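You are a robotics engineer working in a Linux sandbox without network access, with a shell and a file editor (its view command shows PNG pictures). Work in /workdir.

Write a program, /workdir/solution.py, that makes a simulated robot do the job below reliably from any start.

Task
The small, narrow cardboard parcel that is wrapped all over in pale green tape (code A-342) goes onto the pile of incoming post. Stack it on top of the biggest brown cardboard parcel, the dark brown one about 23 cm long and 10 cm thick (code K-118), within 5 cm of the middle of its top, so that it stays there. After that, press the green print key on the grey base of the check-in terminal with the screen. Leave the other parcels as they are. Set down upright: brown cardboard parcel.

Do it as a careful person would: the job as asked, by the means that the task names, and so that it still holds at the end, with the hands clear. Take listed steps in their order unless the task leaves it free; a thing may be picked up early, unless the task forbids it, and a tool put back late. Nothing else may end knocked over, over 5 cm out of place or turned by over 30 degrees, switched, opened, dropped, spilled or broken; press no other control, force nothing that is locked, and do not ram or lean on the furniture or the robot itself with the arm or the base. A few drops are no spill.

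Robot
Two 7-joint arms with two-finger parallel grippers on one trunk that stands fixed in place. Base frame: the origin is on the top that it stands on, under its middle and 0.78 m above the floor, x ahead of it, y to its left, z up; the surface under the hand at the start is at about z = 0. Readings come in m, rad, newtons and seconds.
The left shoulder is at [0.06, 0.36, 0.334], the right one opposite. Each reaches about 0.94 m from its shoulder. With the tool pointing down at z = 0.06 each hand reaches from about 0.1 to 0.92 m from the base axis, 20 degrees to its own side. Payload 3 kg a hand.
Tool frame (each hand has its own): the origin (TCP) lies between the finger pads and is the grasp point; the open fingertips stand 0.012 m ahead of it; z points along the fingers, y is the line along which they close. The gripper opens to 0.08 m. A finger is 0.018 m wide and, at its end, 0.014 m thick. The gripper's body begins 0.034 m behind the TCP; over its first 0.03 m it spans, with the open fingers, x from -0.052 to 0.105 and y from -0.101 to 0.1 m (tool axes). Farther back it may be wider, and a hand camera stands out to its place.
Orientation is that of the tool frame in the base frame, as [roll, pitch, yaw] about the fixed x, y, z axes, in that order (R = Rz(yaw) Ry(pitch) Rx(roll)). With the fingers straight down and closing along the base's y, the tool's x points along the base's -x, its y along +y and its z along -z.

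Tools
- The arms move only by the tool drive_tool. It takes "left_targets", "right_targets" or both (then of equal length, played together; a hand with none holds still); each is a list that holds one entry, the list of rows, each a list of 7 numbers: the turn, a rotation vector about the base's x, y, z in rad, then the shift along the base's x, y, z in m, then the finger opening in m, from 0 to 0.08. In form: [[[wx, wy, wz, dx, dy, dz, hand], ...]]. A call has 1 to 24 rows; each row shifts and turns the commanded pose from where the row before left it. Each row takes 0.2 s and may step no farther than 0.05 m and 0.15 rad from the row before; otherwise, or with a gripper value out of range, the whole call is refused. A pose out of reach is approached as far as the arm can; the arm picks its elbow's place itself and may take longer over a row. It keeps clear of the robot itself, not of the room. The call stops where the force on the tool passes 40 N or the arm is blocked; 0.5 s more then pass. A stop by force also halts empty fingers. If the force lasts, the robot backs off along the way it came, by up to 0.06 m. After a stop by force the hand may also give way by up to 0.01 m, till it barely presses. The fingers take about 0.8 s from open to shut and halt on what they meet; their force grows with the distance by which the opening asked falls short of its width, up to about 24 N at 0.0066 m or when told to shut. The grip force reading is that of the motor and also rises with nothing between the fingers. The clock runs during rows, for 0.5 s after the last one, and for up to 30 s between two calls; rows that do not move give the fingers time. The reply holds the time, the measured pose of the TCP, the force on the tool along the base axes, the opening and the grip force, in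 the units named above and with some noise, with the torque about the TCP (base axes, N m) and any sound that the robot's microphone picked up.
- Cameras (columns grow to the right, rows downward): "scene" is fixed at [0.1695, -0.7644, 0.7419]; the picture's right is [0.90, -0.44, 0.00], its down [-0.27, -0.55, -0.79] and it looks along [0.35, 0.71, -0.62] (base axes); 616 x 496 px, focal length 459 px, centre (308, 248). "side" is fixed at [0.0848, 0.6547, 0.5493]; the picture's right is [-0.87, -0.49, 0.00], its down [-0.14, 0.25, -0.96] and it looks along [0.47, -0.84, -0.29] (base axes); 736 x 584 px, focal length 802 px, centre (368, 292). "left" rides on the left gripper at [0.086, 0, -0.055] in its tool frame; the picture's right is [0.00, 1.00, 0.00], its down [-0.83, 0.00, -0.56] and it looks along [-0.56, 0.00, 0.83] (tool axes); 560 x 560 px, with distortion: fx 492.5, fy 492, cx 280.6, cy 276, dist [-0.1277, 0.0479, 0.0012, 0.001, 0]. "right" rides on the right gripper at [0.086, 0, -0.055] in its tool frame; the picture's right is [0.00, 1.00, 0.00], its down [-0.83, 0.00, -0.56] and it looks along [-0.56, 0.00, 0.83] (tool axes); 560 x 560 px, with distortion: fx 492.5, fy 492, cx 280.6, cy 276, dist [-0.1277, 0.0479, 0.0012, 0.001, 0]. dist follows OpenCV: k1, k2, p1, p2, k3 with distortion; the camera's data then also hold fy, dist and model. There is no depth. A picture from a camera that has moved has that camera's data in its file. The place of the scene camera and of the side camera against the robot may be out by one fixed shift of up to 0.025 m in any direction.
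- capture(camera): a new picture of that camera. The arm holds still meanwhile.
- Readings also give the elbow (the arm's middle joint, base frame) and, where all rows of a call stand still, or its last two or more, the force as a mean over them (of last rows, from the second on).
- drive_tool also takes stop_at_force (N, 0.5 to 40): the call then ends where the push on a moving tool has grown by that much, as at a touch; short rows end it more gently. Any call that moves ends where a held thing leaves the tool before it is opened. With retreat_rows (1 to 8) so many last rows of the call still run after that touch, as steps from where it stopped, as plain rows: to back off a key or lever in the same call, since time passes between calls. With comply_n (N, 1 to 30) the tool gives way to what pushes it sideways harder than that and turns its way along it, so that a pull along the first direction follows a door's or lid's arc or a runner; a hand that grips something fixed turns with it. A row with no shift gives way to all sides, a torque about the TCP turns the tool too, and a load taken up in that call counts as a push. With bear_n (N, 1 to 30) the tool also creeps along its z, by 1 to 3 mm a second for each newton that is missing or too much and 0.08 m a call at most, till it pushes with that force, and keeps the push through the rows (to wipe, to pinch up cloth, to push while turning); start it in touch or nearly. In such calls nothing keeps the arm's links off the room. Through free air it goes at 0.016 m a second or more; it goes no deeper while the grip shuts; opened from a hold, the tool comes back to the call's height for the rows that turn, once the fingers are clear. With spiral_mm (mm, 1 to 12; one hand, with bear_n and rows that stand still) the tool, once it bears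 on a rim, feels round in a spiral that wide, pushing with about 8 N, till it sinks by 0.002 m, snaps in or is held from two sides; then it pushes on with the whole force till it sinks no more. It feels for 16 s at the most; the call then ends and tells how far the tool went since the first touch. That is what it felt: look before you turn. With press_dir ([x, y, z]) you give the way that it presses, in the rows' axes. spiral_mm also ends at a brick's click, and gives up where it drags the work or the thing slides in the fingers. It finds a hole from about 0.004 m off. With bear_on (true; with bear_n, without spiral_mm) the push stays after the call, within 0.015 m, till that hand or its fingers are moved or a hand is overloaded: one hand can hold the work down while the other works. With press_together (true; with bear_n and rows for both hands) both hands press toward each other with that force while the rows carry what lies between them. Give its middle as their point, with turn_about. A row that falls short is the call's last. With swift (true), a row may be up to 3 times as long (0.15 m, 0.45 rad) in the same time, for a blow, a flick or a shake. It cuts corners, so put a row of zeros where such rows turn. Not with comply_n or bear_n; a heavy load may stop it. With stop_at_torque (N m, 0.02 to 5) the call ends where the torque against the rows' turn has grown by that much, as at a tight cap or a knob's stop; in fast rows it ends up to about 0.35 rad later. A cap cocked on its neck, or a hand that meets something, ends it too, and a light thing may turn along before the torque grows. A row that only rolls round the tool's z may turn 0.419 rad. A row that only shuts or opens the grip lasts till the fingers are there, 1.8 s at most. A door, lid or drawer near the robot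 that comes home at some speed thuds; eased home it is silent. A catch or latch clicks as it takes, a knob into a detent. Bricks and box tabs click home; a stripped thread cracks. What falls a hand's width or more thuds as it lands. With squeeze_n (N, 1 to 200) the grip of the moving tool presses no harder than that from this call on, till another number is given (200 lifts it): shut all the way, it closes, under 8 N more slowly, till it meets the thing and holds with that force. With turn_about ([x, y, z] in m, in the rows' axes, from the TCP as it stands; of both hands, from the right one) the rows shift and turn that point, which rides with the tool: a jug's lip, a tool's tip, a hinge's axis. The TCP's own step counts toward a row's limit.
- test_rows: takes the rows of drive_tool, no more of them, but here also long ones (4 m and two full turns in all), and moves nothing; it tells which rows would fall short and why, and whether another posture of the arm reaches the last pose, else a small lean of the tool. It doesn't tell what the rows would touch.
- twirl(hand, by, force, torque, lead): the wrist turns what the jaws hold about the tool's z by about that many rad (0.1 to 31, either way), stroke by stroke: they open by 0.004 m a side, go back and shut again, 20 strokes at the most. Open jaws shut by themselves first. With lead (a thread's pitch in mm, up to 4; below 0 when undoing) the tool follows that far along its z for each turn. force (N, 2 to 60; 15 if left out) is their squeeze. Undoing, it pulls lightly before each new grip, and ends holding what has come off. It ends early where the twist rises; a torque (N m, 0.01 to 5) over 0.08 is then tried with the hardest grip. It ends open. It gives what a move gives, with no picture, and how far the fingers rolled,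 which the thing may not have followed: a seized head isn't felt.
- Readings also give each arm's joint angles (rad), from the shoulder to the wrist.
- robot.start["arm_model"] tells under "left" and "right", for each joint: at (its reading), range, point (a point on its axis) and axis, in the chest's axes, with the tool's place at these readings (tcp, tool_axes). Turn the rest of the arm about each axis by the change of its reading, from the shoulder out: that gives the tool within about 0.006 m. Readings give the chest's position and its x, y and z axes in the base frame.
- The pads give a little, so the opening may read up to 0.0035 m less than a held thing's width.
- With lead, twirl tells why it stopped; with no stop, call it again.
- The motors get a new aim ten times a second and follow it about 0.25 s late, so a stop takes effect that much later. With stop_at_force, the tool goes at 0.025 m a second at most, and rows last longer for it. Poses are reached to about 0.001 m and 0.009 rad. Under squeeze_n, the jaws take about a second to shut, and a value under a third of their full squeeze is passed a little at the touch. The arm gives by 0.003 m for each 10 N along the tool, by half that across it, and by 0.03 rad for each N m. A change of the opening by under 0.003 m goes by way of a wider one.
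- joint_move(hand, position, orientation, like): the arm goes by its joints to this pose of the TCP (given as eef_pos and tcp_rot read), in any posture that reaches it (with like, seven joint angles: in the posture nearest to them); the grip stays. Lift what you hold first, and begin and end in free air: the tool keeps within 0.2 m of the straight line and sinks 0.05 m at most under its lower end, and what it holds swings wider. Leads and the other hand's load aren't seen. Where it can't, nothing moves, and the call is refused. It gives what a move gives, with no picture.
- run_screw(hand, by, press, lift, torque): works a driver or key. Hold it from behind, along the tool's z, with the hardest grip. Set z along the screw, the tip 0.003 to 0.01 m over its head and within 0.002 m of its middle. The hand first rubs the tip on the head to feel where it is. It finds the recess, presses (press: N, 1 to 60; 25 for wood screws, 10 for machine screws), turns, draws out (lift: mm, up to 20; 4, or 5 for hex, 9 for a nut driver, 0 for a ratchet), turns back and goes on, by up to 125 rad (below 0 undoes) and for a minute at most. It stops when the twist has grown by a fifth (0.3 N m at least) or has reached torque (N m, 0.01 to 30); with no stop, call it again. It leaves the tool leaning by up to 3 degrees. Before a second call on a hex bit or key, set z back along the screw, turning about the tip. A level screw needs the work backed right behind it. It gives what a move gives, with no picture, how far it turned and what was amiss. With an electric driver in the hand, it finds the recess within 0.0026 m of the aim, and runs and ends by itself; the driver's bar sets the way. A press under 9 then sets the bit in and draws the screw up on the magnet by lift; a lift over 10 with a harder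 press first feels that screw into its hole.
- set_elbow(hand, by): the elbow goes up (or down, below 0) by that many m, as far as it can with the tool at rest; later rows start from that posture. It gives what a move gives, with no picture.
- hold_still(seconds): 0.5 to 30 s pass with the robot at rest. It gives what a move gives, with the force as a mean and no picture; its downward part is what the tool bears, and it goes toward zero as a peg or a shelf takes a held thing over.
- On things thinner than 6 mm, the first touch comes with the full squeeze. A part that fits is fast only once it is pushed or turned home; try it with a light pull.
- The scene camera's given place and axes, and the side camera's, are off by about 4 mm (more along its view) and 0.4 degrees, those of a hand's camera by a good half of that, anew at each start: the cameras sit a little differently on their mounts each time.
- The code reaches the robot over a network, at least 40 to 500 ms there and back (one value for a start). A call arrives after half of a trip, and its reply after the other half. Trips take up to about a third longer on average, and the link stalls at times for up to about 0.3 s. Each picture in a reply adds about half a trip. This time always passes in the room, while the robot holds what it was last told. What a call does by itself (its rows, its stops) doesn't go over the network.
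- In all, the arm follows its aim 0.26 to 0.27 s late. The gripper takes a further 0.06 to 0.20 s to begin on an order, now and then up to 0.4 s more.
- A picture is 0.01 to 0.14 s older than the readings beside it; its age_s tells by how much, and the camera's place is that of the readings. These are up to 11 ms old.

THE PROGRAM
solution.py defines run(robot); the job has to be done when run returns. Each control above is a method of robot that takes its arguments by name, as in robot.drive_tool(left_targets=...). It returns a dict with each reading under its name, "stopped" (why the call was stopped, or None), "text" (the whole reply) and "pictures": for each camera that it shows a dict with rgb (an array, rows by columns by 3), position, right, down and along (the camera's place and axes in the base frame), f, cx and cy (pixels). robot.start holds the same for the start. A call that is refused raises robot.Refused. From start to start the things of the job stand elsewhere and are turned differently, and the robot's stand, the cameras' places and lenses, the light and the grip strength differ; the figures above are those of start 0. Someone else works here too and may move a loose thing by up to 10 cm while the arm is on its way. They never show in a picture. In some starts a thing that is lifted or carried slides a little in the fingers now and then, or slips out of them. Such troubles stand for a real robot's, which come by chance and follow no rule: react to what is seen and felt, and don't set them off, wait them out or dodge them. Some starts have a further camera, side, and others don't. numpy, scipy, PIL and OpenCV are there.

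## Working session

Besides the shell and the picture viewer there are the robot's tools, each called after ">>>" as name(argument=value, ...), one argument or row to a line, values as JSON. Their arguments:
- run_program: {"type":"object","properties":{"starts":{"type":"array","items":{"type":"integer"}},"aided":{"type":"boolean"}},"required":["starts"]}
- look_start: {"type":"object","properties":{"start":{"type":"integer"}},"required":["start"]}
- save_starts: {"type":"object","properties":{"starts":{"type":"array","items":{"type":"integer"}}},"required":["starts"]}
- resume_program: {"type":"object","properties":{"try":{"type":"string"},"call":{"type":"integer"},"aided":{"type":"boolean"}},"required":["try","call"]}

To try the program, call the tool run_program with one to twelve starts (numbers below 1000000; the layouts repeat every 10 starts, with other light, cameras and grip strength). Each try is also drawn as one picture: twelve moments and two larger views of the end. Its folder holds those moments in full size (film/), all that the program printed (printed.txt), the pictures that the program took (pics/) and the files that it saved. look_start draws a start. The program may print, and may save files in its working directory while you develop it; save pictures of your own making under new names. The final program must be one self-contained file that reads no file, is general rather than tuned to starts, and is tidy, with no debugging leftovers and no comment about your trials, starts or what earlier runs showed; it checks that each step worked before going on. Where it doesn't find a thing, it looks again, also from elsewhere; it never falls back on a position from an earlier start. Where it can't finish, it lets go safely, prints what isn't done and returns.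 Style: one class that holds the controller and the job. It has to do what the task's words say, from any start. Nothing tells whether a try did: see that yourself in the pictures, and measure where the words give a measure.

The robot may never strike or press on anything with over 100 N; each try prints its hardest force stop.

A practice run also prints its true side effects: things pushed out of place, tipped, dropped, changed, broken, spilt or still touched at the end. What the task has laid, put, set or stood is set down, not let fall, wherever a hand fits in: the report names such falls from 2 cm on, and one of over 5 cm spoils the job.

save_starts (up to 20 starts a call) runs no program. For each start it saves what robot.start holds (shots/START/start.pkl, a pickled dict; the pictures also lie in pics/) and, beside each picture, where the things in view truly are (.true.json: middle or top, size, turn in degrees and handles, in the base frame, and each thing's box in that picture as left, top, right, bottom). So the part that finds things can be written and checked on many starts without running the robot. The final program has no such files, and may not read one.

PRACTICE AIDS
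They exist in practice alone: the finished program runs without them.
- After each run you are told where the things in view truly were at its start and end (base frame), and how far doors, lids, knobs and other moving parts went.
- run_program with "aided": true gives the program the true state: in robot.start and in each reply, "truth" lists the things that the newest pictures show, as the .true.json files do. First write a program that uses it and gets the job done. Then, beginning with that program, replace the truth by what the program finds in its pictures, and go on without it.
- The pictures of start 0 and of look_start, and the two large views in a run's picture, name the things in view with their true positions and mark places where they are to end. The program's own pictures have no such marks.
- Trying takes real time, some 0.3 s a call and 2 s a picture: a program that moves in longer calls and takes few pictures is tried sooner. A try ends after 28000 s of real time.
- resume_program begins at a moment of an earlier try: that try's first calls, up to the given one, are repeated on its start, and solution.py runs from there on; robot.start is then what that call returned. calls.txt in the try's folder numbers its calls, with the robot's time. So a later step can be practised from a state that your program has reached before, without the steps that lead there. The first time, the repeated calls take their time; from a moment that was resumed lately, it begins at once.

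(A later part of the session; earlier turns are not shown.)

```bash
cd /workdir && cat dev/job.py
```

```text
"""Stack the green-taped parcel on the big brown parcel, then press the print key."""
from itertools import product
from types import SimpleNamespace

import cv2
import numpy as np
from numpy.linalg import norm
from scipy.optimize import least_squares
from scipy.spatial import ConvexHull
from scipy.spatial.transform import Rotation

UP = np.array([0.0, 0.0, 1.0])
CORNERS = np.array(list(product((-0.5, 0.5), repeat=3)))

# The things: length, width and height in m.
GREEN = np.array([0.135, 0.067, 0.071])
GREEN_CAP = np.array([0.133, 0.065, 0.010])     # its top, where the tape looks palest
BROWN = np.array([0.228, 0.163, 0.080])
KEY_SIDE = 0.023

# The robot. A pose is x, y, z of the TCP, the heading that the hand's camera faces,
# and the lean of the fingers toward that heading.
OTHER = {"left": "right", "right": "left"}
SHOULDER = {"left": np.array([0.06, 0.36]), "right": np.array([0.06, -0.36])}
MID_WRIST = {"left": -np.pi / 4, "right": np.pi / 4}    # middle of the wrist's turn, from the arm's line
OPEN, SHUT = 0.08, 0.0
FINGERTIP = 0.012
HOVER, NEAR = (0.15, 0.03), (0.06, 0.0)                 # where a hand looks from: back from a grasp, and toward its camera
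PUSH = 0.06                                             # how far one push moves the parcel
HAND_POINTS = np.array([*product((-0.04, 0, 0.04), (-0.1, -0.06, 0.06, 0.1), [-0.034]),      # in the tool frame: palm,
                        *product((0.08, 0.105), (-0.03, 0, 0.03), [-0.034]),                 # camera
                        *product((-0.07, 0.07), (-0.07, 0.07), [-0.38])])                    # and wrist, on its way in
PARK = {"left": np.array([0.42, 0.25, 0.50, 0.0, -0.2]), "right": np.array([0.33, -0.78, 0.55, 1.3, 0.0])}
GATE = {"left": np.array([0.35, -0.04, 0.42]), "right": np.array([0.40, -0.36, 0.46])}
SHARED_SPOT = np.array([0.32, -0.24, 0.0])              # both hands can grasp here, at any heading
LEANS = (0.0, -0.3, 0.3, -0.5, 0.5)
OFFSETS = (0.0, -0.025, 0.025, -0.05, 0.05)             # of a grasp, from the parcel's middle
LOOKOUTS = {
    "right": np.array([[0.42, -0.30, 0.47, 0.0, -0.55], [0.34, -0.14, 0.50, 0.3, -0.55],
                       [0.38, -0.48, 0.52, 0.0, -0.55], [0.48, -0.22, 0.50, 0.0, -0.30]]),
    "left": np.array([[0.45, 0.17, 0.50, 0.0, -0.20], [0.42, 0.30, 0.55, 0.0, -0.45],
                      [0.34, 0.04, 0.52, -0.3, -0.55], [0.45, 0.42, 0.55, 0.0, -0.20]]),
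}


# ---------------------------------------------------------------- geometry

def level(angle):
    """The level unit vector at an angle from the base's x."""
    return np.array([np.cos(angle), np.sin(angle), 0.0])


def wrap(angle, period=2 * np.pi):
    return (angle + period / 2) % period - period / 2


def pose_at(point, heading, lean):
    return np.array([*point, heading, lean], float)


def shifted(pose, shift):
    return pose + np.array([*shift, 0.0, 0.0])


def attitude(pose):
    return Rotation.from_euler("ZY", [pose[3], np.pi - pose[4]])


def backed_off(pose, distance, toward_camera=0.0):
    """The pose drawn back along the fingers."""
    return shifted(pose, attitude(pose).apply([toward_camera, 0.0, -distance]))


def wrist_turn(hand, point, heading):
    """The heading as the hand's wrist can take it at a point, and how far that is from the arm's line."""
    away = point[:2] - SHOULDER[hand]
    line = np.arctan2(away[1], away[0])
    turn = MID_WRIST[hand] + wrap(heading - line - MID_WRIST[hand])
    return line + turn, abs(turn)


def box_corners(box, size):
    """The corners of a box of this size that hangs from the top of a fitted box."""
    return box.top + ((CORNERS - UP / 2) * size) @ box.turn.T


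def apart(one, other):
    """How far the ends of two sightings of a parcel lie from each other, seen from above."""
    return norm((one.top - other.top)[:2]) + abs(wrap(one.yaw - other.yaw, np.pi)) * one.size[0] / 2


def camera_axes(pic):
    return np.array([pic["right"], pic["down"], pic["along"]], float)


def lens(pic):
    matrix = np.array([[pic["f"], 0, pic["cx"]], [0, pic.get("fy", pic["f"]), pic["cy"]], [0, 0, 1.0]])
    return matrix, np.array(pic.get("dist", np.zeros(5)), float)


def undistort(pic, pixels):
    """Pixels as points of the plane 1 m ahead of the camera."""
    return cv2.undistortPoints(np.asarray(pixels, float).reshape(-1, 1, 2), *lens(pic))[:, 0]


def rays(pic, flat):
    return np.column_stack([flat, np.ones(len(flat))]) @ camera_axes(pic)


def at_height(pic, flat, z):
    """Where the rays through these undistorted points pass the height z."""
    ray = rays(pic, flat)
    return pic["position"] + ray * ((z - pic["position"][2]) / np.minimum(ray[:, 2], -0.05))[:, None]


def to_pixels(pic, points):
    local = (np.reshape(points, (-1, 3)) - pic["position"]) @ camera_axes(pic).T
    local[:, 2] = np.maximum(local[:, 2], 0.01)
    pixels = cv2.projectPoints(local, np.zeros(3), np.zeros(3), *lens(pic))[0][:, 0]
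    return np.clip(np.round(pixels), -5000, 5000).astype(np.int32)


def crossing(sightings):
    """The point nearest to the rays of these sightings, and how far the worst ray passes from it."""
    across = [np.eye(3) - np.outer(s.ray, s.ray) / (s.ray @ s.ray) for s in sightings]
    weights = [a * s.side ** 2 for a, s in zip(across, sightings)]
    point = np.linalg.solve(sum(weights), sum(w @ s.eye for w, s in zip(weights, sightings)))
    return point, max(norm(a @ (point - s.eye)) for a, s in zip(across, sightings))


# ------------------------------------------------------------------ vision

def colours(pic):
    """Per pixel: log ratios of green to red and of green to blue, and brightness."""
    rgb = cv2.GaussianBlur(pic["rgb"].astype(np.float32), (0, 0), 1.2) + 4
    red, green, blue = cv2.split(rgb)
    return np.log(green / red), np.log(green / blue), green


def disc(size):
    return cv2.getStructuringElement(cv2.MORPH_ELLIPSE, (size, size))


def blobs(mask, least, smooth=5):
    """The connected parts of a mask with at least so many pixels, biggest first."""
    mask = cv2.morphologyEx(mask.astype(np.uint8), cv2.MORPH_OPEN, disc(smooth))
    _, labels, stats, _ = cv2.connectedComponentsWithStats(mask, connectivity=4)
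    areas = stats[1:, cv2.CC_STAT_AREA]
    return [labels == i + 1 for i in np.argsort(-areas) if areas[i] >= least]


def filled_hull(pic, pixels):
    mask = np.zeros(pic["rgb"].shape[:2], np.uint8)
    return cv2.fillConvexPoly(mask, cv2.convexHull(pixels), 1) > 0


def grown(mask, size):
    return cv2.dilate(mask.astype(np.uint8), disc(size)) > 0


def outline(pic, blob, hidden=None):
    """A blob's hull, undistorted. Its edge is the part that runs along the blob, in plain view."""
    hull = filled_hull(pic, cv2.findNonZero(blob.astype(np.uint8)))
    contours, _ = cv2.findContours(hull.astype(np.uint8), cv2.RETR_EXTERNAL, cv2.CHAIN_APPROX_NONE)
    pixels = contours[0][::max(1, len(contours[0]) // 160), 0]
    trusted = grown(blob, 11) if hidden is None else grown(blob, 11) & ~grown(hidden, 5)
    real = trusted[pixels[:, 1], pixels[:, 0]] & np.all((pixels > 2) & (pixels < np.array(blob.shape[::-1]) - 3), axis=1)
    flat = undistort(pic, pixels)
    return SimpleNamespace(pic=pic, flat=flat, edge=flat[real], share=real.mean(), area=hull.sum())


def green_outlines(pic):
    """Outlines of the patches that have the colour of the pale green tape; glare may cut through them."""
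    by_red, by_blue, light = colours(pic)
    green = by_red + by_blue
    found = []
    for core in blobs((by_red > 0.05) & (by_red < 0.32) & (by_blue > 0.06) & (green > 0.25)
                      & (green < 0.5) & (light > 45), 400)[:3]:
        usual = np.median(light[core])
        tape = (by_red > np.median(by_red[core]) - 0.14) & (green > 0.19) & (by_blue > 0.03) & (light > 0.55 * usual)
        glare = grown(light > 245, 31) & (light > usual)
        joined = next((part for part in blobs(tape | glare, 400) if (part & core).any()), core)
        parts = blobs(tape & joined, 200, smooth=3)
        if parts:
            found.append(outline(pic, np.any(parts, axis=0)))
    return [shape for shape in found if shape.share > 0.5]


def brown_outlines(pic, corners=None):
    """Outlines of the patches of dark brown cardboard, biggest first; a box at these corners hides some."""
    by_red, by_blue, light = colours(pic)
    warmth = (by_blue - by_red) / 2
    card = (warmth > 0.06) & (warmth < 0.42) & (by_red + by_blue > 0.1) & (by_red < 0.08) & (light < 100)
    card = cv2.morphologyEx(card.astype(np.uint8), cv2.MORPH_CLOSE, disc(5)) > 0
    hidden = np.zeros_like(card) if corners is None else filled_hull(pic, to_pixels(pic, corners))
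    parts = [part & ~hidden for part in blobs(card | hidden, 3000, smooth=7)[:3]]
    found = [outline(pic, part, hidden) for part in parts if part.sum() > 3000]
    return [shape for shape in found if shape.share > 0.45]


def outline_gaps(shape, corners):
    """How far (m) each point of an outline's edge lies outside the silhouette of a box."""
    local = (corners - shape.pic["position"]) @ camera_axes(shape.pic).T
    depth = np.maximum(local[:, 2], 0.01)
    sides = ConvexHull(local[:, :2] / depth[:, None]).equations
    return (shape.edge @ sides[:, :2].T + sides[:, 2]).max(axis=1) * depth.mean()


def fit_box(shapes, guess, size, slack, height_slack=0.02):
    """The pose of a roughly level box whose silhouette follows the outlines."""
    def turn(p):
        return Rotation.from_euler("xyz", p[3:6]).as_matrix()

    def corners(p):
        return p[:3] + (CORNERS * (size + p[6:])) @ turn(p).T

    def gaps(p):
        return np.concatenate([outline_gaps(shape, corners(p)) for shape in shapes])

    def residuals(p):
        misses = gaps(p) / slack
        return np.concatenate([misses / (1 + misses ** 2) ** 0.25, (p - first) / spread])

    first = np.array([*(guess.top - UP * size[2] / 2), 0, 0, guess.yaw, 0, 0, 0])
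    spread = np.array([0.05, 0.05, height_slack, 0.02, 0.02, 0.5, *np.full(3, 0.006 * size[0])])
    p = least_squares(residuals, first, x_scale=[1, 1, 1, 10, 10, 10, 1, 1, 1], max_nfev=40).x
    filled = min(s.area / (filled_hull(s.pic, to_pixels(s.pic, corners(p))).sum() + 1) for s in shapes)
    return SimpleNamespace(top=p[:3] + turn(p)[:, 2] * (size[2] + p[8]) / 2, yaw=p[5], turn=turn(p), size=size + p[6:],
                           misfit=np.percentile(np.abs(gaps(p)), 70), filled=filled, shapes=shapes)


def rough_box(shape, size, height=None):
    """A first top and yaw for a level box; without a height, from the outline's apparent size."""
    def spread(z):
        points = at_height(shape.pic, shape.flat, z)[:, :2].astype(np.float32)
        middle, sides, angle = cv2.minAreaRect(points)
        return middle, sides, np.radians(angle + 90 * (sides[1] > sides[0]))

    if height is None:
        eye = shape.pic["position"][2]
        scale = np.sqrt(size[0] * size[1] / max(np.prod(spread(0.0)[1]), 1e-6))
        height = np.clip(eye * (1 - scale), 0.0, eye - 0.05)
    middle, _, yaw = spread(height)
    return SimpleNamespace(top=np.array([*middle, height]), yaw=yaw)


def best_box(boxes, tolerance):
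    """The box that follows its outlines best, among those that they fill and that stand at a likely height."""
    likely = [box for box in boxes if box.misfit < tolerance and box.filled > 0.6 and 0.05 < box.top[2] < 0.4]
    return min(likely, key=lambda box: box.misfit, default=None)


def see_green(pic, before=None):
    """The green parcel, if the picture shows it standing upright; before is where it was last seen."""
    shapes = green_outlines(pic)
    if before:
        box = best_box([fit_box([shape], before, GREEN_CAP, 0.0015, 0.0001) for shape in shapes], 0.003)
        if box:
            return box
    boxes = []
    for shape in shapes:
        box = fit_box([shape], rough_box(shape, GREEN_CAP), GREEN_CAP, 0.0015)
        if abs(box.top[2] - GREEN[2]) < 0.04:           # it stands on the desk, so its height is known
            box = fit_box([shape], rough_box(shape, GREEN_CAP, GREEN[2]), GREEN_CAP, 0.0015, 0.0001)
        boxes.append(box)
    return best_box(boxes, 0.004)


def see_brown(pic, hidden=None, before=None):
    """The big brown parcel, if the picture shows it. If it was seen before, only near there and as high."""
    for shape in brown_outlines(pic, hidden):
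        if before:
            box = fit_box([shape], before, BROWN, 0.003, 0.001)
        else:
            box = fit_box([shape], rough_box(shape, BROWN), BROWN, 0.003)
        if best_box([box], 0.006) and not (before and norm(box.top - before.top) > 0.13):
            return box
    return None


def bare_desk(pic, parcel):
    """The picture with a mask of where it shows the wood of the desk or the green parcel."""
    by_red, by_blue, _ = colours(pic)
    bare = (by_blue - by_red > 0.5) | filled_hull(pic, to_pixels(pic, box_corners(parcel, GREEN + 0.02)))
    return SimpleNamespace(pic=pic, bare=cv2.morphologyEx(bare.astype(np.uint8), cv2.MORPH_CLOSE, disc(5)) > 0)


def clutter(desk, points):
    """The share of the points behind which something else than bare desk was seen; unseen ones count half."""
    columns, rows = to_pixels(desk.pic, points).T
    seen = (rows >= 0) & (rows < desk.bare.shape[0]) & (columns >= 0) & (columns < desk.bare.shape[1])
    return (np.sum(~desk.bare[rows[seen], columns[seen]]) + np.sum(~seen) / 2) / len(points)


def crowding(desk, pose):
    """How much of a hand in this pose is over something else than bare desk."""
    return clutter(desk, np.minimum(pose[:3] + attitude(pose).apply(HAND_POINTS), [np.inf, np.inf, 0.1]))


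def key_sightings(pic):
    """Rays to the dull green patches that stand on a grey ground, biggest first."""
    by_red, by_blue, light = colours(pic)
    green = by_red + by_blue
    found = []
    for patch in blobs((by_red > 0.2) & (green > 0.36) & (by_blue > 0.0) & (light > 25), 120, smooth=3):
        ring = grown(patch, 21) & ~grown(patch, 9)
        grey = (np.abs(green[ring]) < 0.2) & (light[ring] > np.median(light[patch]))
        if grey.mean() > 0.55 and outline(pic, patch).share > 0.95:
            rows, columns = np.nonzero(patch)
            ray = rays(pic, undistort(pic, [[columns.mean(), rows.mean()]]))[0]
            side = np.sqrt(patch.sum()) / pic["f"]
            eye = np.array(pic["position"], float)
            found.append(SimpleNamespace(eye=eye, ray=ray, side=side, point=eye + ray * KEY_SIDE / side))
    return found


# ----------------------------------------------------------------- the job

class ParcelJob:
    """Drives the two arms and does the job. A step that can't be done raises RuntimeError."""

    def __init__(self, robot):
        self.robot = robot
        self.now = robot.start                          # the newest readings
        self.opening = {hand: OPEN for hand in OTHER}
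        self.aim, self.aim_attitude = {}, {}            # what each hand was last told
        for hand in OTHER:
            self.aim_at_rest(hand, 0.0)
< truncated lines 330-433 >
...d_off(self.aim[hand], 0.04), step=0.015)
        if self.opening[hand] != OPEN:
            self.set_fingers(hand, OPEN)
        self.move(hand, backed_off(self.aim[hand], 0.06), step=0.015)
        self.move(hand, backed_off(self.aim[hand], 0.06, 0.03))

    # ---- looking

    def look(self, hand):
        return self.robot.capture(camera=hand)["pictures"][hand]

    def look_around(self, *hands):
        """Pictures from one lookout after another."""
        for hand in hands:
            for number, lookout in enumerate(LOOKOUTS[hand]):
                if number or self.aim[OTHER[hand]][2] < 0.4 or abs(self.aim[OTHER[hand]][1] - lookout[1]) < 0.33:
                    self.park(OTHER[hand])
                self.travel(hand, lookout)
                yield self.look(hand)

    def view_pile(self, top):
        """Two pictures of the pile from above, side by side."""
        pics = []
        for side in (0.055, -0.055):
            self.travel("left", pose_at(top + [-0.16, side, 0.26], 0.0, -0.2))
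            pics.append(self.look("left"))
        return pics

    def measure_brown(self, pics, hidden=None):
        """The brown parcel from two pictures, whose rays give its height too."""
        boxes = [box for box in (see_brown(pic, hidden, self.brown) for pic in pics) if box]
        if len(boxes) < 2:
            return None
        return best_box([fit_box([box.shapes[0] for box in boxes], boxes[0], BROWN, 0.003)], 0.008)

    def find_brown(self):
        for pic in self.look_around("left"):
            rough = see_brown(pic)
            brown = rough and self.measure_brown(self.view_pile(rough.top))
            if brown:
                return brown
        raise RuntimeError("the big brown parcel isn't to be seen")

    def find_green(self, hand=None):
        """The green parcel, seen by the hand that was at work on it or else from the lookouts."""
        parcel = hand and see_green(self.look(hand))
        if parcel:
            return parcel
        for pic in self.look_around("right", "left"):
            parcel = see_green(pic)
            if parcel:
                self.desk = bare_desk(pic, parcel)
                return parcel
        raise RuntimeError("the green parcel isn't to be seen standing upright")

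    # ---- picking up

    def grasp_pose(self, parcel, grasp):
        """The pose in which the fingers stand astride the parcel."""
        heading = grasp.heading + wrap(parcel.yaw - grasp.heading, np.pi)
        depth = 0.026 - 0.026 * abs(grasp.lean)
        point = (parcel.top - depth * UP + grasp.offset * level(heading)
                 + self.side_aim[grasp.hand] * level(heading + np.pi / 2))
        return pose_at(point, heading, grasp.lean)

    def grasps(self, parcel):
        """All ways to grasp the parcel, best first. Those that aren't direct serve only to shift it."""
        found = []
        for hand, flip, lean, offset in product(OTHER, (0, np.pi), LEANS, OFFSETS):
            heading, strain = wrist_turn(hand, parcel.top, parcel.yaw + flip)
            grasp = SimpleNamespace(hand=hand, heading=heading, lean=lean, offset=offset,
                                    direct=hand == "left" and offset == 0 and abs(lean) < 0.4)
            pose = self.grasp_pose(parcel, grasp)
            failures = sum(norm((pose - failed) * [20, 20, 0, 1, 2]) < 0.45 for failed in self.failed_grasps)
            grasp.cost = (3 * (not grasp.direct) + 3 * abs(lean) + 40 * abs(offset) + 0.3 * strain
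                          + 14 * crowding(self.desk, pose) + 2.5 * failures)
            found.append(grasp)
        return sorted(found, key=lambda grasp: grasp.cost)

    def choose_grasp(self, parcel):
        """The best grasp that the arm reaches, with a little to spare."""
        for grasp in self.grasps(parcel):
            self.park(OTHER[grasp.hand])
            pose = self.grasp_pose(parcel, grasp)
            way = self.route(grasp.hand, backed_off(pose, *HOVER))
            spare = [shifted(pose, 0.007 * level(angle)) for angle in np.arange(4) * np.pi / 2]
            if self.reaches(grasp.hand, *way, backed_off(pose, *NEAR), pose, *spare, shifted(pose, 0.06 * UP)):
                return grasp
        return None

    def pushes(self, parcel):
        """Ways to push the parcel along its length with shut fingers at its end, best first."""
        found = []
        for hand, end, side, lean in product(OTHER, (0, np.pi), (np.pi / 2, -np.pi / 2), LEANS):
            way = level(parcel.yaw + end)
            heading, strain = wrist_turn(hand, parcel.top, parcel.yaw + side)
            start = pose_at(parcel.top - (GREEN[0] / 2 + 0.03) * way - (0.024 - 0.03 * abs(lean)) * UP, heading, lean)
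            front = parcel.top - GREEN[2] * UP + (GREEN[0] / 2 + PUSH) * way + np.outer([-0.03, 0, 0.03], np.cross(UP, way))
            if clutter(self.desk, front) < 0.6:
                cost = 100 * norm(front[1] - SHARED_SPOT) + 3 * abs(lean) + 0.3 * strain + 14 * crowding(self.desk, start)
                found.append(SimpleNamespace(hand=hand, start=start, end=shifted(start, (PUSH + 0.015) * way), cost=cost))
        return sorted(found, key=lambda push: push.cost)

    def push_clear(self, parcel):
        """Push the parcel a little way out of a corner where no hand can grasp it."""
        for push in self.pushes(parcel):
            hand, above = push.hand, backed_off(push.start, 0.06)
            self.park(OTHER[hand])
            if self.reaches(hand, *self.route(hand, backed_off(above, 0.06)), above, push.start, push.end):
                if not self.travel(hand, backed_off(above, 0.06)):
                    continue
                self.set_fingers(hand, SHUT)
                if self.move(hand, above) and not self.feel(hand, push.start, 4.0):
                    self.feel(hand, push.end, 6.0)
                    self.move(hand, shifted(self.aim[hand], 0.1 * (push.start - push.end)[:3]))
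                self.withdraw(hand)
                return
        raise RuntimeError("no hand can get at the green parcel where it stands")

    def close_in(self, parcel, grasp):
        """Bring the hand right over the parcel, looking twice. Gives the parcel as last seen, or None."""
        hand = grasp.hand
        for stand_off, tolerance in ((HOVER, 0.015), (NEAR, 0.008)):
            came_from, pose = self.aim[hand], self.grasp_pose(parcel, grasp)
            seen = see_green(self.look(hand), parcel) if self.travel(hand, backed_off(pose, *stand_off)) else None
            if not seen:
                self.failed_grasps.append(pose)
            if not seen or apart(seen, parcel) > tolerance:
                if stand_off == NEAR:
                    self.travel(hand, came_from)
                return None
            parcel = seen
        return parcel

    def pick(self, parcel, grasp):
        """Grasp the parcel. Tells whether it is held; if not, the hand is clear of it."""
        parcel = self.close_in(parcel, grasp)
        if not parcel:
            return False
        hand, pose = grasp.hand, self.grasp_pose(parcel, grasp)
        touched = self.move(hand, backed_off(pose, 0.055)) and self.feel(hand, pose, 5.0)
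        if norm((self.aim[hand] - pose)[:3]) < 0.008:
            self.set_fingers(hand, SHUT)
            if self.holds(hand):
                grasp.hang = self.aim[hand][2] - (parcel.top[2] - GREEN[2])
                return True
        elif touched and abs(self.aim[hand][2] - FINGERTIP - parcel.top[2]) < 0.008:
            # A fingertip came down on the parcel's edge: aim to one side next, then to the other.
            self.side_aim[hand] = -0.004 if self.side_aim[hand] > 0 else 0.004
        self.failed_grasps.append(pose)
        self.withdraw(hand)
        return False

    # ---- setting down

    def set_down(self, hand, height):
        """Lower the parcel till it bears, with the TCP at about this height, and let go there."""
        here = self.aim[hand]
        if self.holds(hand):
            bears = self.feel(hand, shifted(here, (height - 0.035 - here[2]) * UP), 6.0, step=0.003)
            if self.holds(hand) and not bears:
                raise RuntimeError("nothing bears the green parcel where it was to be set down")
        self.withdraw(hand)

    def free_spot(self):
        """The barest place on the desk near the spot that both hands reach well."""
        patch = np.array([radius * level(angle) for radius in (0.03, 0.06, 0.085) for angle in np.arange(12) * np.pi / 6])
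        spots = [SHARED_SPOT + [x, y, 0.0] for x, y in product(np.linspace(-0.06, 0.06, 7), repeat=2)]
        return min(spots, key=lambda spot: norm(spot - SHARED_SPOT) + clutter(self.desk, spot + patch))

    def put_on_desk(self, grasp):
        """Carry the parcel to a free place where it is easier to grasp."""
        hand, here = grasp.hand, self.aim[grasp.hand]
        point = self.free_spot() + grasp.offset * level(here[3]) + (grasp.hang + 0.02) * UP
        over = pose_at([*point[:2], max(point[2], here[2] + 0.02)], here[3], here[4])
        if self.move(hand, shifted(here, 0.02 * UP), step=0.01):
            self.move(hand, over, pose_at(point, here[3], here[4]), step=0.02)
        self.set_down(hand, grasp.hang)

    def watch_brown(self, grasp):
        """Look with the right hand whether the brown parcel is still under the held one."""
        held = SimpleNamespace(top=self.aim["left"][:3] + (GREEN[2] - grasp.hang + 0.01) * UP,
                               turn=Rotation.from_euler("z", self.aim["left"][3]).as_matrix())
        self.travel("right", pose_at(self.brown.top + [-0.13, -0.37, 0.24], 1.2, 0.1))
        seen = see_brown(self.look("right"), box_corners(held, GREEN + 0.02), self.brown)
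        moved = seen is not None and norm((seen.top - self.brown.top)[:2]) > 0.025
        if moved:
            self.brown = seen
        return moved

    def put_on_pile(self, grasp):
        """Carry the parcel over the brown one and set it down."""
        def over():
            # A wrist that leans ahead is turned aside, away from what stands behind the pile.
            heading = wrap(self.brown.yaw, np.pi) - (np.pi / 2 if grasp.lean < 0 else 0.0)
            return pose_at(self.brown.top + (grasp.hang + 0.035) * UP, heading, grasp.lean)

        here = self.aim["left"]
        way = [shifted(here, 0.04 * UP)]
        if norm((over() - here)[:3]) > 0.15:
            way = [shifted(here, 0.08 * UP), pose_at([*GATE["left"][:2], over()[2] + 0.01], here[3], here[4])]
        arrived = self.move("left", way[0], step=0.02) and self.move("left", *way[1:], over(), step=0.03)
        for _ in range(4):
            if not (arrived and self.holds("left") and self.watch_brown(grasp)):
                break
            arrived = self.move("left", over(), step=0.03)
        if not arrived and self.holds("left"):
            raise RuntimeError("the left hand can't get over the brown parcel")
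        self.set_down("left", self.brown.top[2] + grasp.hang)

    def look_at_stack(self):
        """The green parcel as seen on the pile, or None; the brown one is measured anew."""
        pics = self.view_pile(self.brown.top)
        boxes = [box for box in map(see_green, pics) if box]
        if not boxes:
            return None
        parcel = fit_box([box.shapes[0] for box in boxes], boxes[0], GREEN_CAP, 0.0015)
        self.brown = self.measure_brown(pics, box_corners(parcel, GREEN + 0.01)) or self.brown
        return parcel

    def is_stacked(self, parcel):
        gap = parcel.top - GREEN[2] * UP - self.brown.top
        return norm(gap[:2]) < 0.03 and abs(gap[2]) < 0.03

    def stack(self):
        self.brown = self.find_brown()
        hand = None
        for _ in range(30):
            parcel = self.find_green(hand)
            if parcel.top[2] > self.brown.top[2]:
                parcel = self.look_at_stack() or parcel
                if self.is_stacked(parcel):
                    return
            grasp = self.choose_grasp(parcel)
            hand = grasp and grasp.hand
            if not grasp:
                self.push_clear(parcel)
            elif self.pick(parcel, grasp):
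                if grasp.direct:
                    self.put_on_pile(grasp)
                else:
                    self.put_on_desk(grasp)
        raise RuntimeError("the green parcel didn't come to stand on the brown one")

    # ---- the key

    def find_key(self):
        """The middle of the print key's top, from views that come ever nearer."""
        for pic in self.look_around("right"):
            for first in key_sightings(pic):
                sightings, point = [first], first.point
                for view in ([-0.10, -0.05, 0.28], [-0.04, -0.05, 0.13], [-0.04, 0.04, 0.13]):
                    self.travel("right", pose_at(point + view, 0.0, 0.0))
                    options = [(*crossing(sightings + [s]), s) for s in key_sightings(self.look("right"))]
                    point, miss, sighting = min(options, key=lambda option: option[1], default=(None, 1.0, None))
                    if miss > 0.012 or norm(sighting.point - point) > 0.06:
                        break
                    sightings.append(sighting)
                else:
                    return point
        raise RuntimeError("the green print key isn't to be seen")

    def press_key(self):
        for _ in range(3):
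            key = self.find_key()
            self.set_fingers("right", SHUT)
            over = pose_at(key + (FINGERTIP + 0.025) * UP, 0.0, 0.0)
            clicked = False
            if self.move("right", shifted(over, 0.02 * UP), over, step=0.02):
                self.drive("right", [[0.0] * 6 + [SHUT]] * 18, bear_n=5.0)
                clicked = "click" in self.now["text"]
                self.aim_at_rest("right", 0.0)
            self.move("right", shifted(over, 0.02 * UP), shifted(over, [-0.04, 0.0, 0.14]), step=0.025)
            self.set_fingers("right", OPEN)
            if clicked:
                return
        raise RuntimeError("the print key didn't click")

    # ---- the whole

    def let_go(self):
        """Set down what a hand still holds, and take both hands out of the way."""
        for hand in OTHER:
            if self.holds(hand):
                self.set_down(hand, GREEN[2] / 2)
        for hand in sorted(OTHER, key=lambda hand: self.aim[hand][2]):
            if not self.holds(hand):
                self.travel(hand, PARK[hand])

    def run(self):
        to_do = ["stack the green parcel on the brown one", "press the print key"]
        try:
            self.stack()
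            to_do.pop(0)
            self.press_key()
            self.travel("right", LOOKOUTS["right"][0])
            print("Done: the green parcel stands on the brown one and the print key was pressed.")
        except (RuntimeError, self.robot.Refused) as trouble:
            print(f"Not done: {'; '.join(to_do)} ({trouble}).")
            self.let_go()


def run(robot):
    ParcelJob(robot).run()
```

```bash
cd /workdir && cat dev/wrap.py && cat dev/mk.sh && cat dev/sum.sh && ls runs | tail -20
```

```text
# ======================= development wrapper =======================
import pickle as _pk, sys as _sys, traceback as _tb
_LOG=[]
def L(*a): _LOG.append(' '.join(str(x) for x in a))
def _f(v,n=3): return '('+' '.join(('%.'+str(n)+'f')%x for x in v)+')'
def _caller():
    f=_sys._getframe(2); names=[]
    while f and len(names)<3:
        n=f.f_code.co_name
        if n not in('move','travel','drive','feel','look','<genexpr>','<listcomp>'): names.append(n)
        f=f.f_back
    return names[0]
_T={}
def _truth(r):
    for t in r.get('truth') or []:
        k=None
        if t['name']=='cardboard parcel' and abs(t['size'][0]-.067)<.002: k='g'
        if t['name']=='cardboard parcel' and t['size'][1]>.2: k='b'
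        if t['name']=='print key': k='k'
        if k:
            o=_T.get(k); t.setdefault('yaw',0); t.setdefault('tilt',0)
            if not o or norm(np.subtract(t['centre'],o['centre']))>.004 or abs(t['yaw']-o['yaw'])>2 or abs(t['tilt']-o['tilt'])>2: L('  TRUE',k,t['centre'],t['yaw'],t['tilt'])
            _T[k]=t
def _err(b,k):
    if b is None: return 'NONE'
    s='%s %.0f misfit %.1f fill %.2f'%(_f(b.top),np.degrees(b.yaw),b.misfit*1e3,b.filled)
    if k in _T:
        t=_T[k]; h=np.radians(t['yaw']+90); d=b.top-t['centre']-UP*(.0355 if k=='g' else .042)
        s+=' ERR along %.1f lat %.1f z %.1f yaw %.1f'%(1e3*d@level(h),1e3*d@level(h+np.pi/2),1e3*d[2],np.degrees(wrap(b.yaw-h,np.pi)))
    return s
_sg,_sb=see_green,see_brown
def see_green(*a,**k):
    b=_sg(*a,**k); L('  see_green',_err(b,'g')); return b
def see_brown(*a,**k):
    b=_sb(*a,**k); L('  see_brown',_err(b,'b')); return b
class Dev(ParcelJob):
    shots=[]; ntest=0
    def drive(s,hand,rows,**o):
        super().drive(hand,rows,**o); n=s.now
        heard=[l for l in n['text'].split('\n') if 'heard' in l]
        L('%5.1f'%n['time_s'],_caller(),hand[0],len(rows),_f(n[hand+'_eef_pos']),'w %.4f'%n[hand+'_gripper_width'],'F',_f(n[hand+'_wrist_force'],1),'T',_f(n[hand+'_ft_torque'],2),'q',_f(n[hand+'_joint angles'],1),*heard,('STOP '+n['stopped'][:110]) if n['stopped'] else '')
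    def move(s,hand,*g,**k):
        ok=super().move(hand,*g,**k)
        if not ok: L('  SHORT of',_f(g[-1]),'at',_f(s.aim[hand]), '' if s.now['stopped'] else [l[:200] for l in s.now['text'].split('\n') if 'short' in l])
        return ok
    def look(s,hand):
        r=s.robot.capture(camera=hand); tag=_caller(); L('  look',hand[0],tag,'#%d'%len(s.shots)); _truth(r)
        s.shots.append((tag,hand,r['pictures'][hand],r.get('truth'),{k:v for k,v in s.now.items() if k not in('pictures','truth','text','arm_model')}))
        return r['pictures'][hand]
    def reaches(s,*a): s.ntest+=1; return super().reaches(*a)
    def choose_grasp(s,p):
        s.ntest=0; g=super().choose_grasp(p); L('  GRASP',{k:(round(float(v),2) if not isinstance(v,str) else v) for k,v in vars(g).items()} if g else None,'tests',s.ntest); return g
    def measure_brown(s,*a,**k):
        b=super().measure_brown(*a,**k); L('  measure_brown',_err(b,'b')); return b
    def look_at_stack(s):
        b=super().look_at_stack(); L('  look_at_stack',_err(b,'g')); return b
    def find_key(s):
        k=super().find_key(); L('  key',_f(k),'ERR '+_f(1e3*(k-_T['k']['centre']-UP*.005),1) if 'k' in _T else ''); return k
def run(robot):
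    _LOG.clear(); _T.clear(); Dev.shots=[]; _truth(robot.start)
    try: Dev(robot).run()
    except Exception: L(_tb.format_exc()); print(_tb.format_exc()[-400:])
    finally:
        open('log.txt','w').write('\n'.join(_LOG)+'\n'); _pk.dump(Dev.shots,open('shots.pkl','wb'))
#!/bin/bash
cd /workdir; cat dev/job.py dev/wrap.py "$@" > solution.py; python3 -c "import solution"
#!/bin/bash
# short digest of the logs of one batch
cd /workdir; for d in runs/$1_*; do echo "== $d $(tail -1 $d/printed.txt | cut -c1-150)"; grep -E "TRUE [gb]|GRASP|SHORT|STOP|NONE|heard|Error|key \(" $d/log.txt | grep -v -E "^ *[0-9.]+ (set_down|press_key).*(click|as much as)|SHORT of \([0-9. -]{12}0.2[45]" | sed -E "s/'(hand|heading|lean|offset|direct|cost)': //g; s/ F \(.*q \([^)]*\)//; s/stopped in row//; s/the force on the tool changed by as much as was asked/force/; s/; the commanded.*//" | cut -c1-${2:-150}; done
004_start6
004_start7
004_start8
005_start1
006_start4
007_start1
009_start4
010_start0
010_start1
010_start2
010_start7
010_start8
011_start4
011_start6
011_start7
012_start7
013_start1
013_start9
014_start4
014_start6
```

```bash
cd /workdir && sed -n 320,440p dev/job.py
```

```text
    """Drives the two arms and does the job. A step that can't be done raises RuntimeError."""

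    def __init__(self, robot):
        self.robot = robot
        self.now = robot.start                          # the newest readings
        self.opening = {hand: OPEN for hand in OTHER}
        self.aim, self.aim_attitude = {}, {}            # what each hand was last told
        for hand in OTHER:
            self.aim_at_rest(hand, 0.0)
        self.brown = None
        self.desk = None
        self.failed_grasps = []
        self.side_aim = {hand: 0.0 for hand in OTHER}   # a correction along the fingers' closing line

    # ---- moving

    def measured(self, hand):
        return np.array(self.now[hand + "_eef_pos"]), Rotation.from_euler("xyz", self.now[hand + "_tcp_rot"])

    def aim_at_rest(self, hand, near_heading):
        """Take the pose where the hand stands as its aim, as the robot does after a stop."""
        point, turn = self.measured(hand)
        _, across, ahead = turn.as_matrix().T
        heading = near_heading + wrap(np.arctan2(-across[0], across[1]) - near_heading)
        self.aim[hand] = pose_at(point, heading, np.arctan2(ahead @ level(heading), -ahead[2]))
        self.aim_attitude[hand] = turn

    def path(self, hand, goals, step, turn):
        """Poses from the hand's aim through the goals, at most a step and a turn apart."""
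        poses = [self.aim[hand]]
        for goal in goals:
            way = goal - poses[-1]
            count = int(np.ceil(max(norm(way[:3]) / step, norm(way[3:]) / turn, 0.1)))
            poses.extend(np.linspace(poses[-1], goal, count + 1)[1:])
        return poses[1:]

    def rows(self, hand, poses, turn):
        point, facing = self.aim[hand][:3], self.aim_attitude[hand]
        rows = []
        for pose in poses:
            twist = (attitude(pose) * facing.inv()).as_rotvec()
            parts = int(norm(twist) / turn) + 1
            rows += [[*(twist / parts).tolist(), *((pose[:3] - point) / parts).tolist(), self.opening[hand]]] * parts
            point, facing = pose[:3], attitude(pose)
        return rows

    def drive(self, hand, rows, **options):
        self.now = self.robot.drive_tool(**{hand + "_targets": [rows]}, **options)

    def move(self, hand, *goals, step=0.04, **guard):
        """Move in straight lines through the goals; tells whether the hand got there."""
        poses = self.path(hand, goals, step, 0.11)
        for first in range(0, len(poses), 20):
            stretch = poses[first:first + 20]
            self.drive(hand, self.rows(hand, stretch, 0.145), **guard)
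            end = stretch[-1]
            self.aim[hand], self.aim_attitude[hand] = end, attitude(end)
            point, turn = self.measured(hand)
            if self.now["stopped"] or norm(point - end[:3]) > 0.008 or (turn * attitude(end).inv()).magnitude() > 0.05:
                self.aim_at_rest(hand, end[3])
                return False
        return True

    def feel(self, hand, goal, force, step=0.005):
        """Move slowly toward the goal; tells whether the hand met something on the way."""
        self.move(hand, goal, step=step, stop_at_force=force)
        return "force" in (self.now["stopped"] or "")

    def reaches(self, hand, *goals):
        rows = self.rows(hand, self.path(hand, goals, 1.0, 0.8), 0.9)
        try:
            return "every row is in reach" in self.robot.test_rows(**{hand + "_targets": [rows]})["text"]
        except self.robot.Refused:
            return False

    def route(self, hand, goal):
        """The way to a pose through free air: by the hand's gate, if it is far and one end is low."""
        here = self.aim[hand]
        far = norm((goal - here)[:3]) > 0.18 or abs(goal[3] - here[3]) > 0.9
        if far and min(here[2], goal[2]) < 0.36:
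            return [pose_at(GATE[hand], (here[3] + goal[3]) / 2, 0.0), goal]
        return [goal]

    def travel(self, hand, goal):
        """Go to a pose through free air. If the arm meets something, it goes back the way it came."""
        for stop in self.route(hand, goal):
            came_from = self.aim[hand]
            if not self.move(hand, stop):
                if self.now["stopped"]:
                    self.move(hand, came_from, step=0.02)
                return False
        return True

    def park(self, hand):
        """Take the hand out of the other one's way."""
        for _ in range(3):
            if norm((self.aim[hand] - PARK[hand])[:3]) < 0.03 or self.travel(hand, PARK[hand]):
                return
        raise RuntimeError(f"the {hand} hand can't get out of the way")

    def set_fingers(self, hand, opening):
        self.opening[hand] = opening
        self.drive(hand, [[0.0] * 6 + [opening]])
        if self.now["stopped"]:
            self.aim_at_rest(hand, self.aim[hand][3])

    def holds(self, hand):
        return self.opening[hand] == SHUT and 0.05 < self.now[hand + "_gripper_width"] < 0.078

    def withdraw(self, hand):
        """Open the fingers and draw them back, clear of what stood between them."""
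        if not self.holds(hand):
            self.move(hand, backed_off(self.aim[hand], 0.04), step=0.015)
        if self.opening[hand] != OPEN:
            self.set_fingers(hand, OPEN)
        self.move(hand, backed_off(self.aim[hand], 0.06), step=0.015)
        self.move(hand, backed_off(self.aim[hand], 0.06, 0.03))

    # ---- looking

    def look(self, hand):
```

View /workdir/start0/pics/000_scene.png

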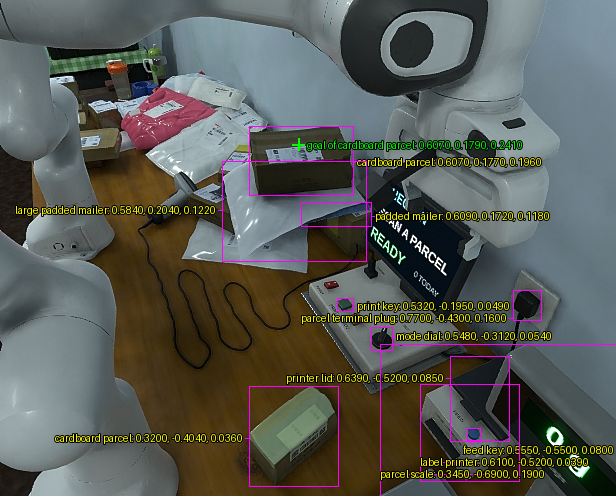

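```bash
cd /workdir && cat runs/010_start2/log.txt | cut -c1-200; cat runs/010_start2/printed.txt
```

```text
  TRUE g [0.26, -0.291, 0.036] 102.0 0
  TRUE b [0.607, 0.227, 0.196] -105.0 3
  TRUE k [0.532, -0.145, 0.049] 0 0
  1.4 look_around l 3 (0.451 0.170 0.500) w 0.0797 F (0.5 0.2 0.5) T (-0.03 0.01 0.01) q (0.4 -0.3 0.0 1.9 0.1 1.7 0.4) 
  look l look_around #0
  see_brown (0.601 0.226 0.245) 165 misfit 0.8 fill 0.99 ERR along -6.0 lat -2.3 z 7.5 yaw 0.2
  3.6 view_pile l 3 (0.442 0.280 0.503) w 0.0797 F (-0.1 0.7 0.0) T (-0.01 -0.02 -0.01) q (0.3 -0.4 -0.1 2.0 0.0 1.7 0.2) 
  look l view_pile #1
  5.5 view_pile l 3 (0.442 0.173 0.505) w 0.0797 F (0.2 -0.1 0.2) T (0.02 -0.02 0.00) q (0.4 -0.3 0.0 1.9 0.1 1.7 0.4) 
  look l view_pile #2
  see_brown (0.600 0.229 0.248) 166 misfit 1.0 fill 0.99 ERR along -6.8 lat -0.2 z 10.2 yaw 0.6
  see_brown (0.600 0.226 0.246) 165 misfit 0.8 fill 0.99 ERR along -6.2 lat -2.2 z 7.5 yaw 0.2
  measure_brown (0.603 0.228 0.241) 165 misfit 1.3 fill 0.99 ERR along -4.1 lat -0.0 z 3.0 yaw 0.1
  8.4 look_around r 6 (0.420 -0.300 0.470) w 0.0800 F (-0.3 -0.4 0.0) T (0.03 0.06 0.03) q (0.1 -0.2 0.0 1.9 0.1 2.0 0.1) 
  look r look_around #3
  see_green (0.255 -0.289 0.071) 12 misfit 0.9 fill 0.98 ERR along 4.5 lat -2.5 z -0.5 yaw 0.3
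 12.6 park r 13 (0.330 -0.781 0.552) w 0.0800 F (0.4 1.4 -0.3) T (-0.01 -0.01 0.01) q (0.2 -0.3 -1.0 1.7 -0.3 1.7 -2.1) 
  GRASP {'hand': 'left', 'heading': -2.93, 'lean': 0.0, 'offset': 0.0, 'direct': 1.0, 'cost': 0.49} tests 1
 17.8 close_in l 20 (0.324 -0.144 0.323) w 0.0797 F (0.5 -0.7 -1.1) T (0.02 0.02 0.02) q (0.8 0.1 0.3 2.0 -0.0 1.1 -1.0) 
 20.3 close_in l 8 (0.284 -0.283 0.195) w 0.0797 F (0.6 -0.1 0.0) T (-0.01 -0.01 -0.05) q (0.9 0.6 0.4 1.6 -0.3 1.0 -1.5) 
  look l close_in #4
  see_green (0.261 -0.291 0.071) 13 misfit 0.7 fill 0.99 ERR along -1.1 lat 0.4 z -0.5 yaw 0.6
 22.7 close_in l 4 (0.261 -0.292 0.104) w 0.0797 F (-0.6 -0.8 0.6) T (0.04 0.05 0.01) q (1.0 0.7 0.4 1.7 -0.3 0.8 -1.5) 
  look l close_in #5
  see_green (0.261 -0.291 0.071) 12 misfit 1.2 fill 0.99 ERR along -1.0 lat 0.5 z -0.6 yaw 0.4
 24.4 pick l 1 (0.261 -0.292 0.099) w 0.0797 F (0.5 -0.6 -0.5) T (-0.05 -0.01 0.01) q (1.0 0.7 0.3 1.7 -0.3 0.8 -1.5) 
 27.8 pick l 12 (0.261 -0.292 0.044) w 0.0797 F (0.3 -1.0 -0.2) T (0.03 -0.02 0.00) q (1.0 0.8 0.3 1.6 -0.4 0.7 -1.4) 
 29.5 set_fingers l 1 (0.261 -0.292 0.044) w 0.0666 F (0.4 -0.1 -0.2) T (-0.01 -0.06 -0.07) q (1.0 0.8 0.3 1.6 -0.4 0.7 -1.4) 
 31.2 put_on_pile l 4 (0.262 -0.291 0.124) w 0.0666 F (-0.1 -0.2 -1.3) T (0.01 0.00 0.01) q (1.0 0.7 0.3 1.7 -0.3 0.8 -1.5) 
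 36.1 put_on_pile l 20 (0.431 0.043 0.328) w 0.0666 F (-0.1 0.1 -2.5) T (0.03 0.00 0.01) q (0.4 -0.2 0.3 2.3 0.1 1.0 -1.4) 
 40.3 put_on_pile l 17 (0.603 0.226 0.321) w 0.0666 F (0.1 -0.6 -1.8) T (0.01 0.04 0.01) q (0.1 0.0 0.1 2.0 -0.0 1.1 -0.0) 
 44.6 watch_brown r 17 (0.474 -0.144 0.482) w 0.0800 F (0.5 -0.2 0.3) T (-0.04 0.02 0.01) q (0.4 -0.3 0.1 2.1 0.1 1.3 -0.8) 
  look r watch_brown #6
  TRUE g [0.603, 0.226, 0.312] -105.0 0
  see_brown (0.598 0.216 0.241) 164 misfit 1.0 fill 1.00 ERR along -5.3 lat -13.3 z 3.1 yaw -0.6
 47.9 set_down l 15 (0.602 0.226 0.285) w 0.0666 F (0.1 -0.6 -1.2) T (-0.01 0.04 0.01) q (0.1 0.1 0.1 2.1 -0.0 1.0 -0.0) STOP stopped in row 9 (left hand): the force on the tool changed by as much as 
  SHORT of (0.603 0.228 0.251 -0.259 0.000) at (0.602 0.226 0.285 -0.257 -0.002) 
 49.2 set_fingers l 1 (0.602 0.226 0.285) w 0.0800 F (0.1 -0.1 -1.0) T (0.05 0.02 -0.02) q (0.1 0.1 0.1 2.1 -0.0 1.0 -0.0) 
 51.1 withdraw l 5 (0.602 0.226 0.345) w 0.0800 F (-0.1 -0.3 -0.2) T (0.00 0.03 0.03) q (0.1 0.0 0.1 2.0 -0.0 1.1 -0.0) 
 52.3 withdraw l 2 (0.574 0.234 0.407) w 0.0800 F (-0.5 -0.1 1.1) T (0.00 0.01 0.03) q (0.1 -0.1 0.1 2.0 0.0 1.2 -0.0) 
 54.2 view_pile l 5 (0.442 0.282 0.503) w 0.0800 F (-0.4 -0.9 1.1) T (0.02 -0.02 -0.02) q (0.1 -0.4 0.1 2.0 0.1 1.7 0.1) 
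  look l view_pile #7
  TRUE g [0.602, 0.224, 0.273] -105.0 3
 56.3 view_pile l 3 (0.442 0.172 0.502) w 0.0800 F (-0.2 0.2 0.5) T (0.03 0.01 0.00) q (0.2 -0.3 0.2 1.9 0.1 1.7 0.4) 
  look l view_pile #8
  see_green (0.594 0.225 0.314) 166 misfit 0.9 fill 0.98 ERR along -8.2 lat -0.7 z 5.2 yaw 0.6
  see_green (0.595 0.224 0.313) 166 misfit 1.1 fill 0.98 ERR along -6.9 lat -1.6 z 4.5 yaw 0.9
  see_brown (0.602 0.228 0.243) 165 misfit 0.8 fill 0.74 ERR along -5.1 lat -0.8 z 4.9 yaw 0.6
  see_brown (0.602 0.229 0.242) 164 misfit 0.5 fill 0.68 ERR along -5.5 lat 0.1 z 4.0 yaw 0.3
  measure_brown (0.601 0.228 0.243) 164 misfit 1.0 fill 0.67 ERR along -5.7 lat -0.7 z 5.3 yaw 0.3
  look_at_stack (0.596 0.225 0.311) 166 misfit 0.9 fill 0.98 ERR along -5.6 lat -0.7 z 2.1 yaw 0.7
 60.7 look_around r 13 (0.421 -0.303 0.471) w 0.0800 F (-0.3 0.4 0.6) T (0.01 -0.03 0.00) q (0.1 -0.2 0.0 1.9 0.1 2.0 0.1) 
  look r look_around #9
 64.2 find_key r 11 (0.432 -0.191 0.318) w 0.0800 F (0.1 0.8 -0.8) T (0.03 0.03 0.03) q (0.2 -0.4 0.2 2.5 0.1 1.0 0.3) 
  look r find_key #10
 66.6 find_key r 5 (0.500 -0.135 0.158) w 0.0800 F (-0.1 0.5 0.5) T (-0.01 -0.03 0.02) q (0.2 0.1 0.3 2.4 -0.1 0.6 0.5) 
  look r find_key #11
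  key (0.528 -0.143 0.049) ERR (-4.1 1.5 -5.0)
 69.0 set_fingers r 1 (0.500 -0.135 0.158) w 0.0001 F (-0.8 0.1 -1.1) T (0.00 0.04 0.02) q (0.2 0.1 0.3 2.4 -0.1 0.6 0.5) 
 71.1 press_key r 6 (0.529 -0.145 0.084) w 0.0001 F (0.5 -0.1 -0.3) T (-0.02 -0.04 0.00) q (0.2 0.4 0.2 2.3 -0.2 0.5 0.6) 
 75.6 press_key r 18 (0.528 -0.145 0.063) w 0.0001 F (-2.7 -0.9 5.1) T (-0.02 0.03 0.00) q (0.2 0.4 0.2 2.3 -0.2 0.4 0.6) heard: click 
 78.2 press_key r 8 (0.486 -0.143 0.222) w 0.0001 F (-0.1 -0.1 0.4) T (0.00 0.00 -0.02) q (0.2 -0.1 0.3 2.4 0.0 0.7 0.5) 
 80.0 set_fingers r 1 (0.486 -0.143 0.222) w 0.0796 F (0.3 0.2 -0.4) T (0.00 0.00 -0.01) q (0.2 -0.0 0.3 2.4 0.0 0.7 0.5) 
 83.7 run r 14 (0.420 -0.299 0.468) w 0.0796 F (0.0 0.0 -0.1) T (-0.02 0.02 -0.01) q (0.1 -0.2 0.1 2.0 0.1 2.0 0.1) 
Done: the green parcel stands on the brown one and the print key was pressed.
```

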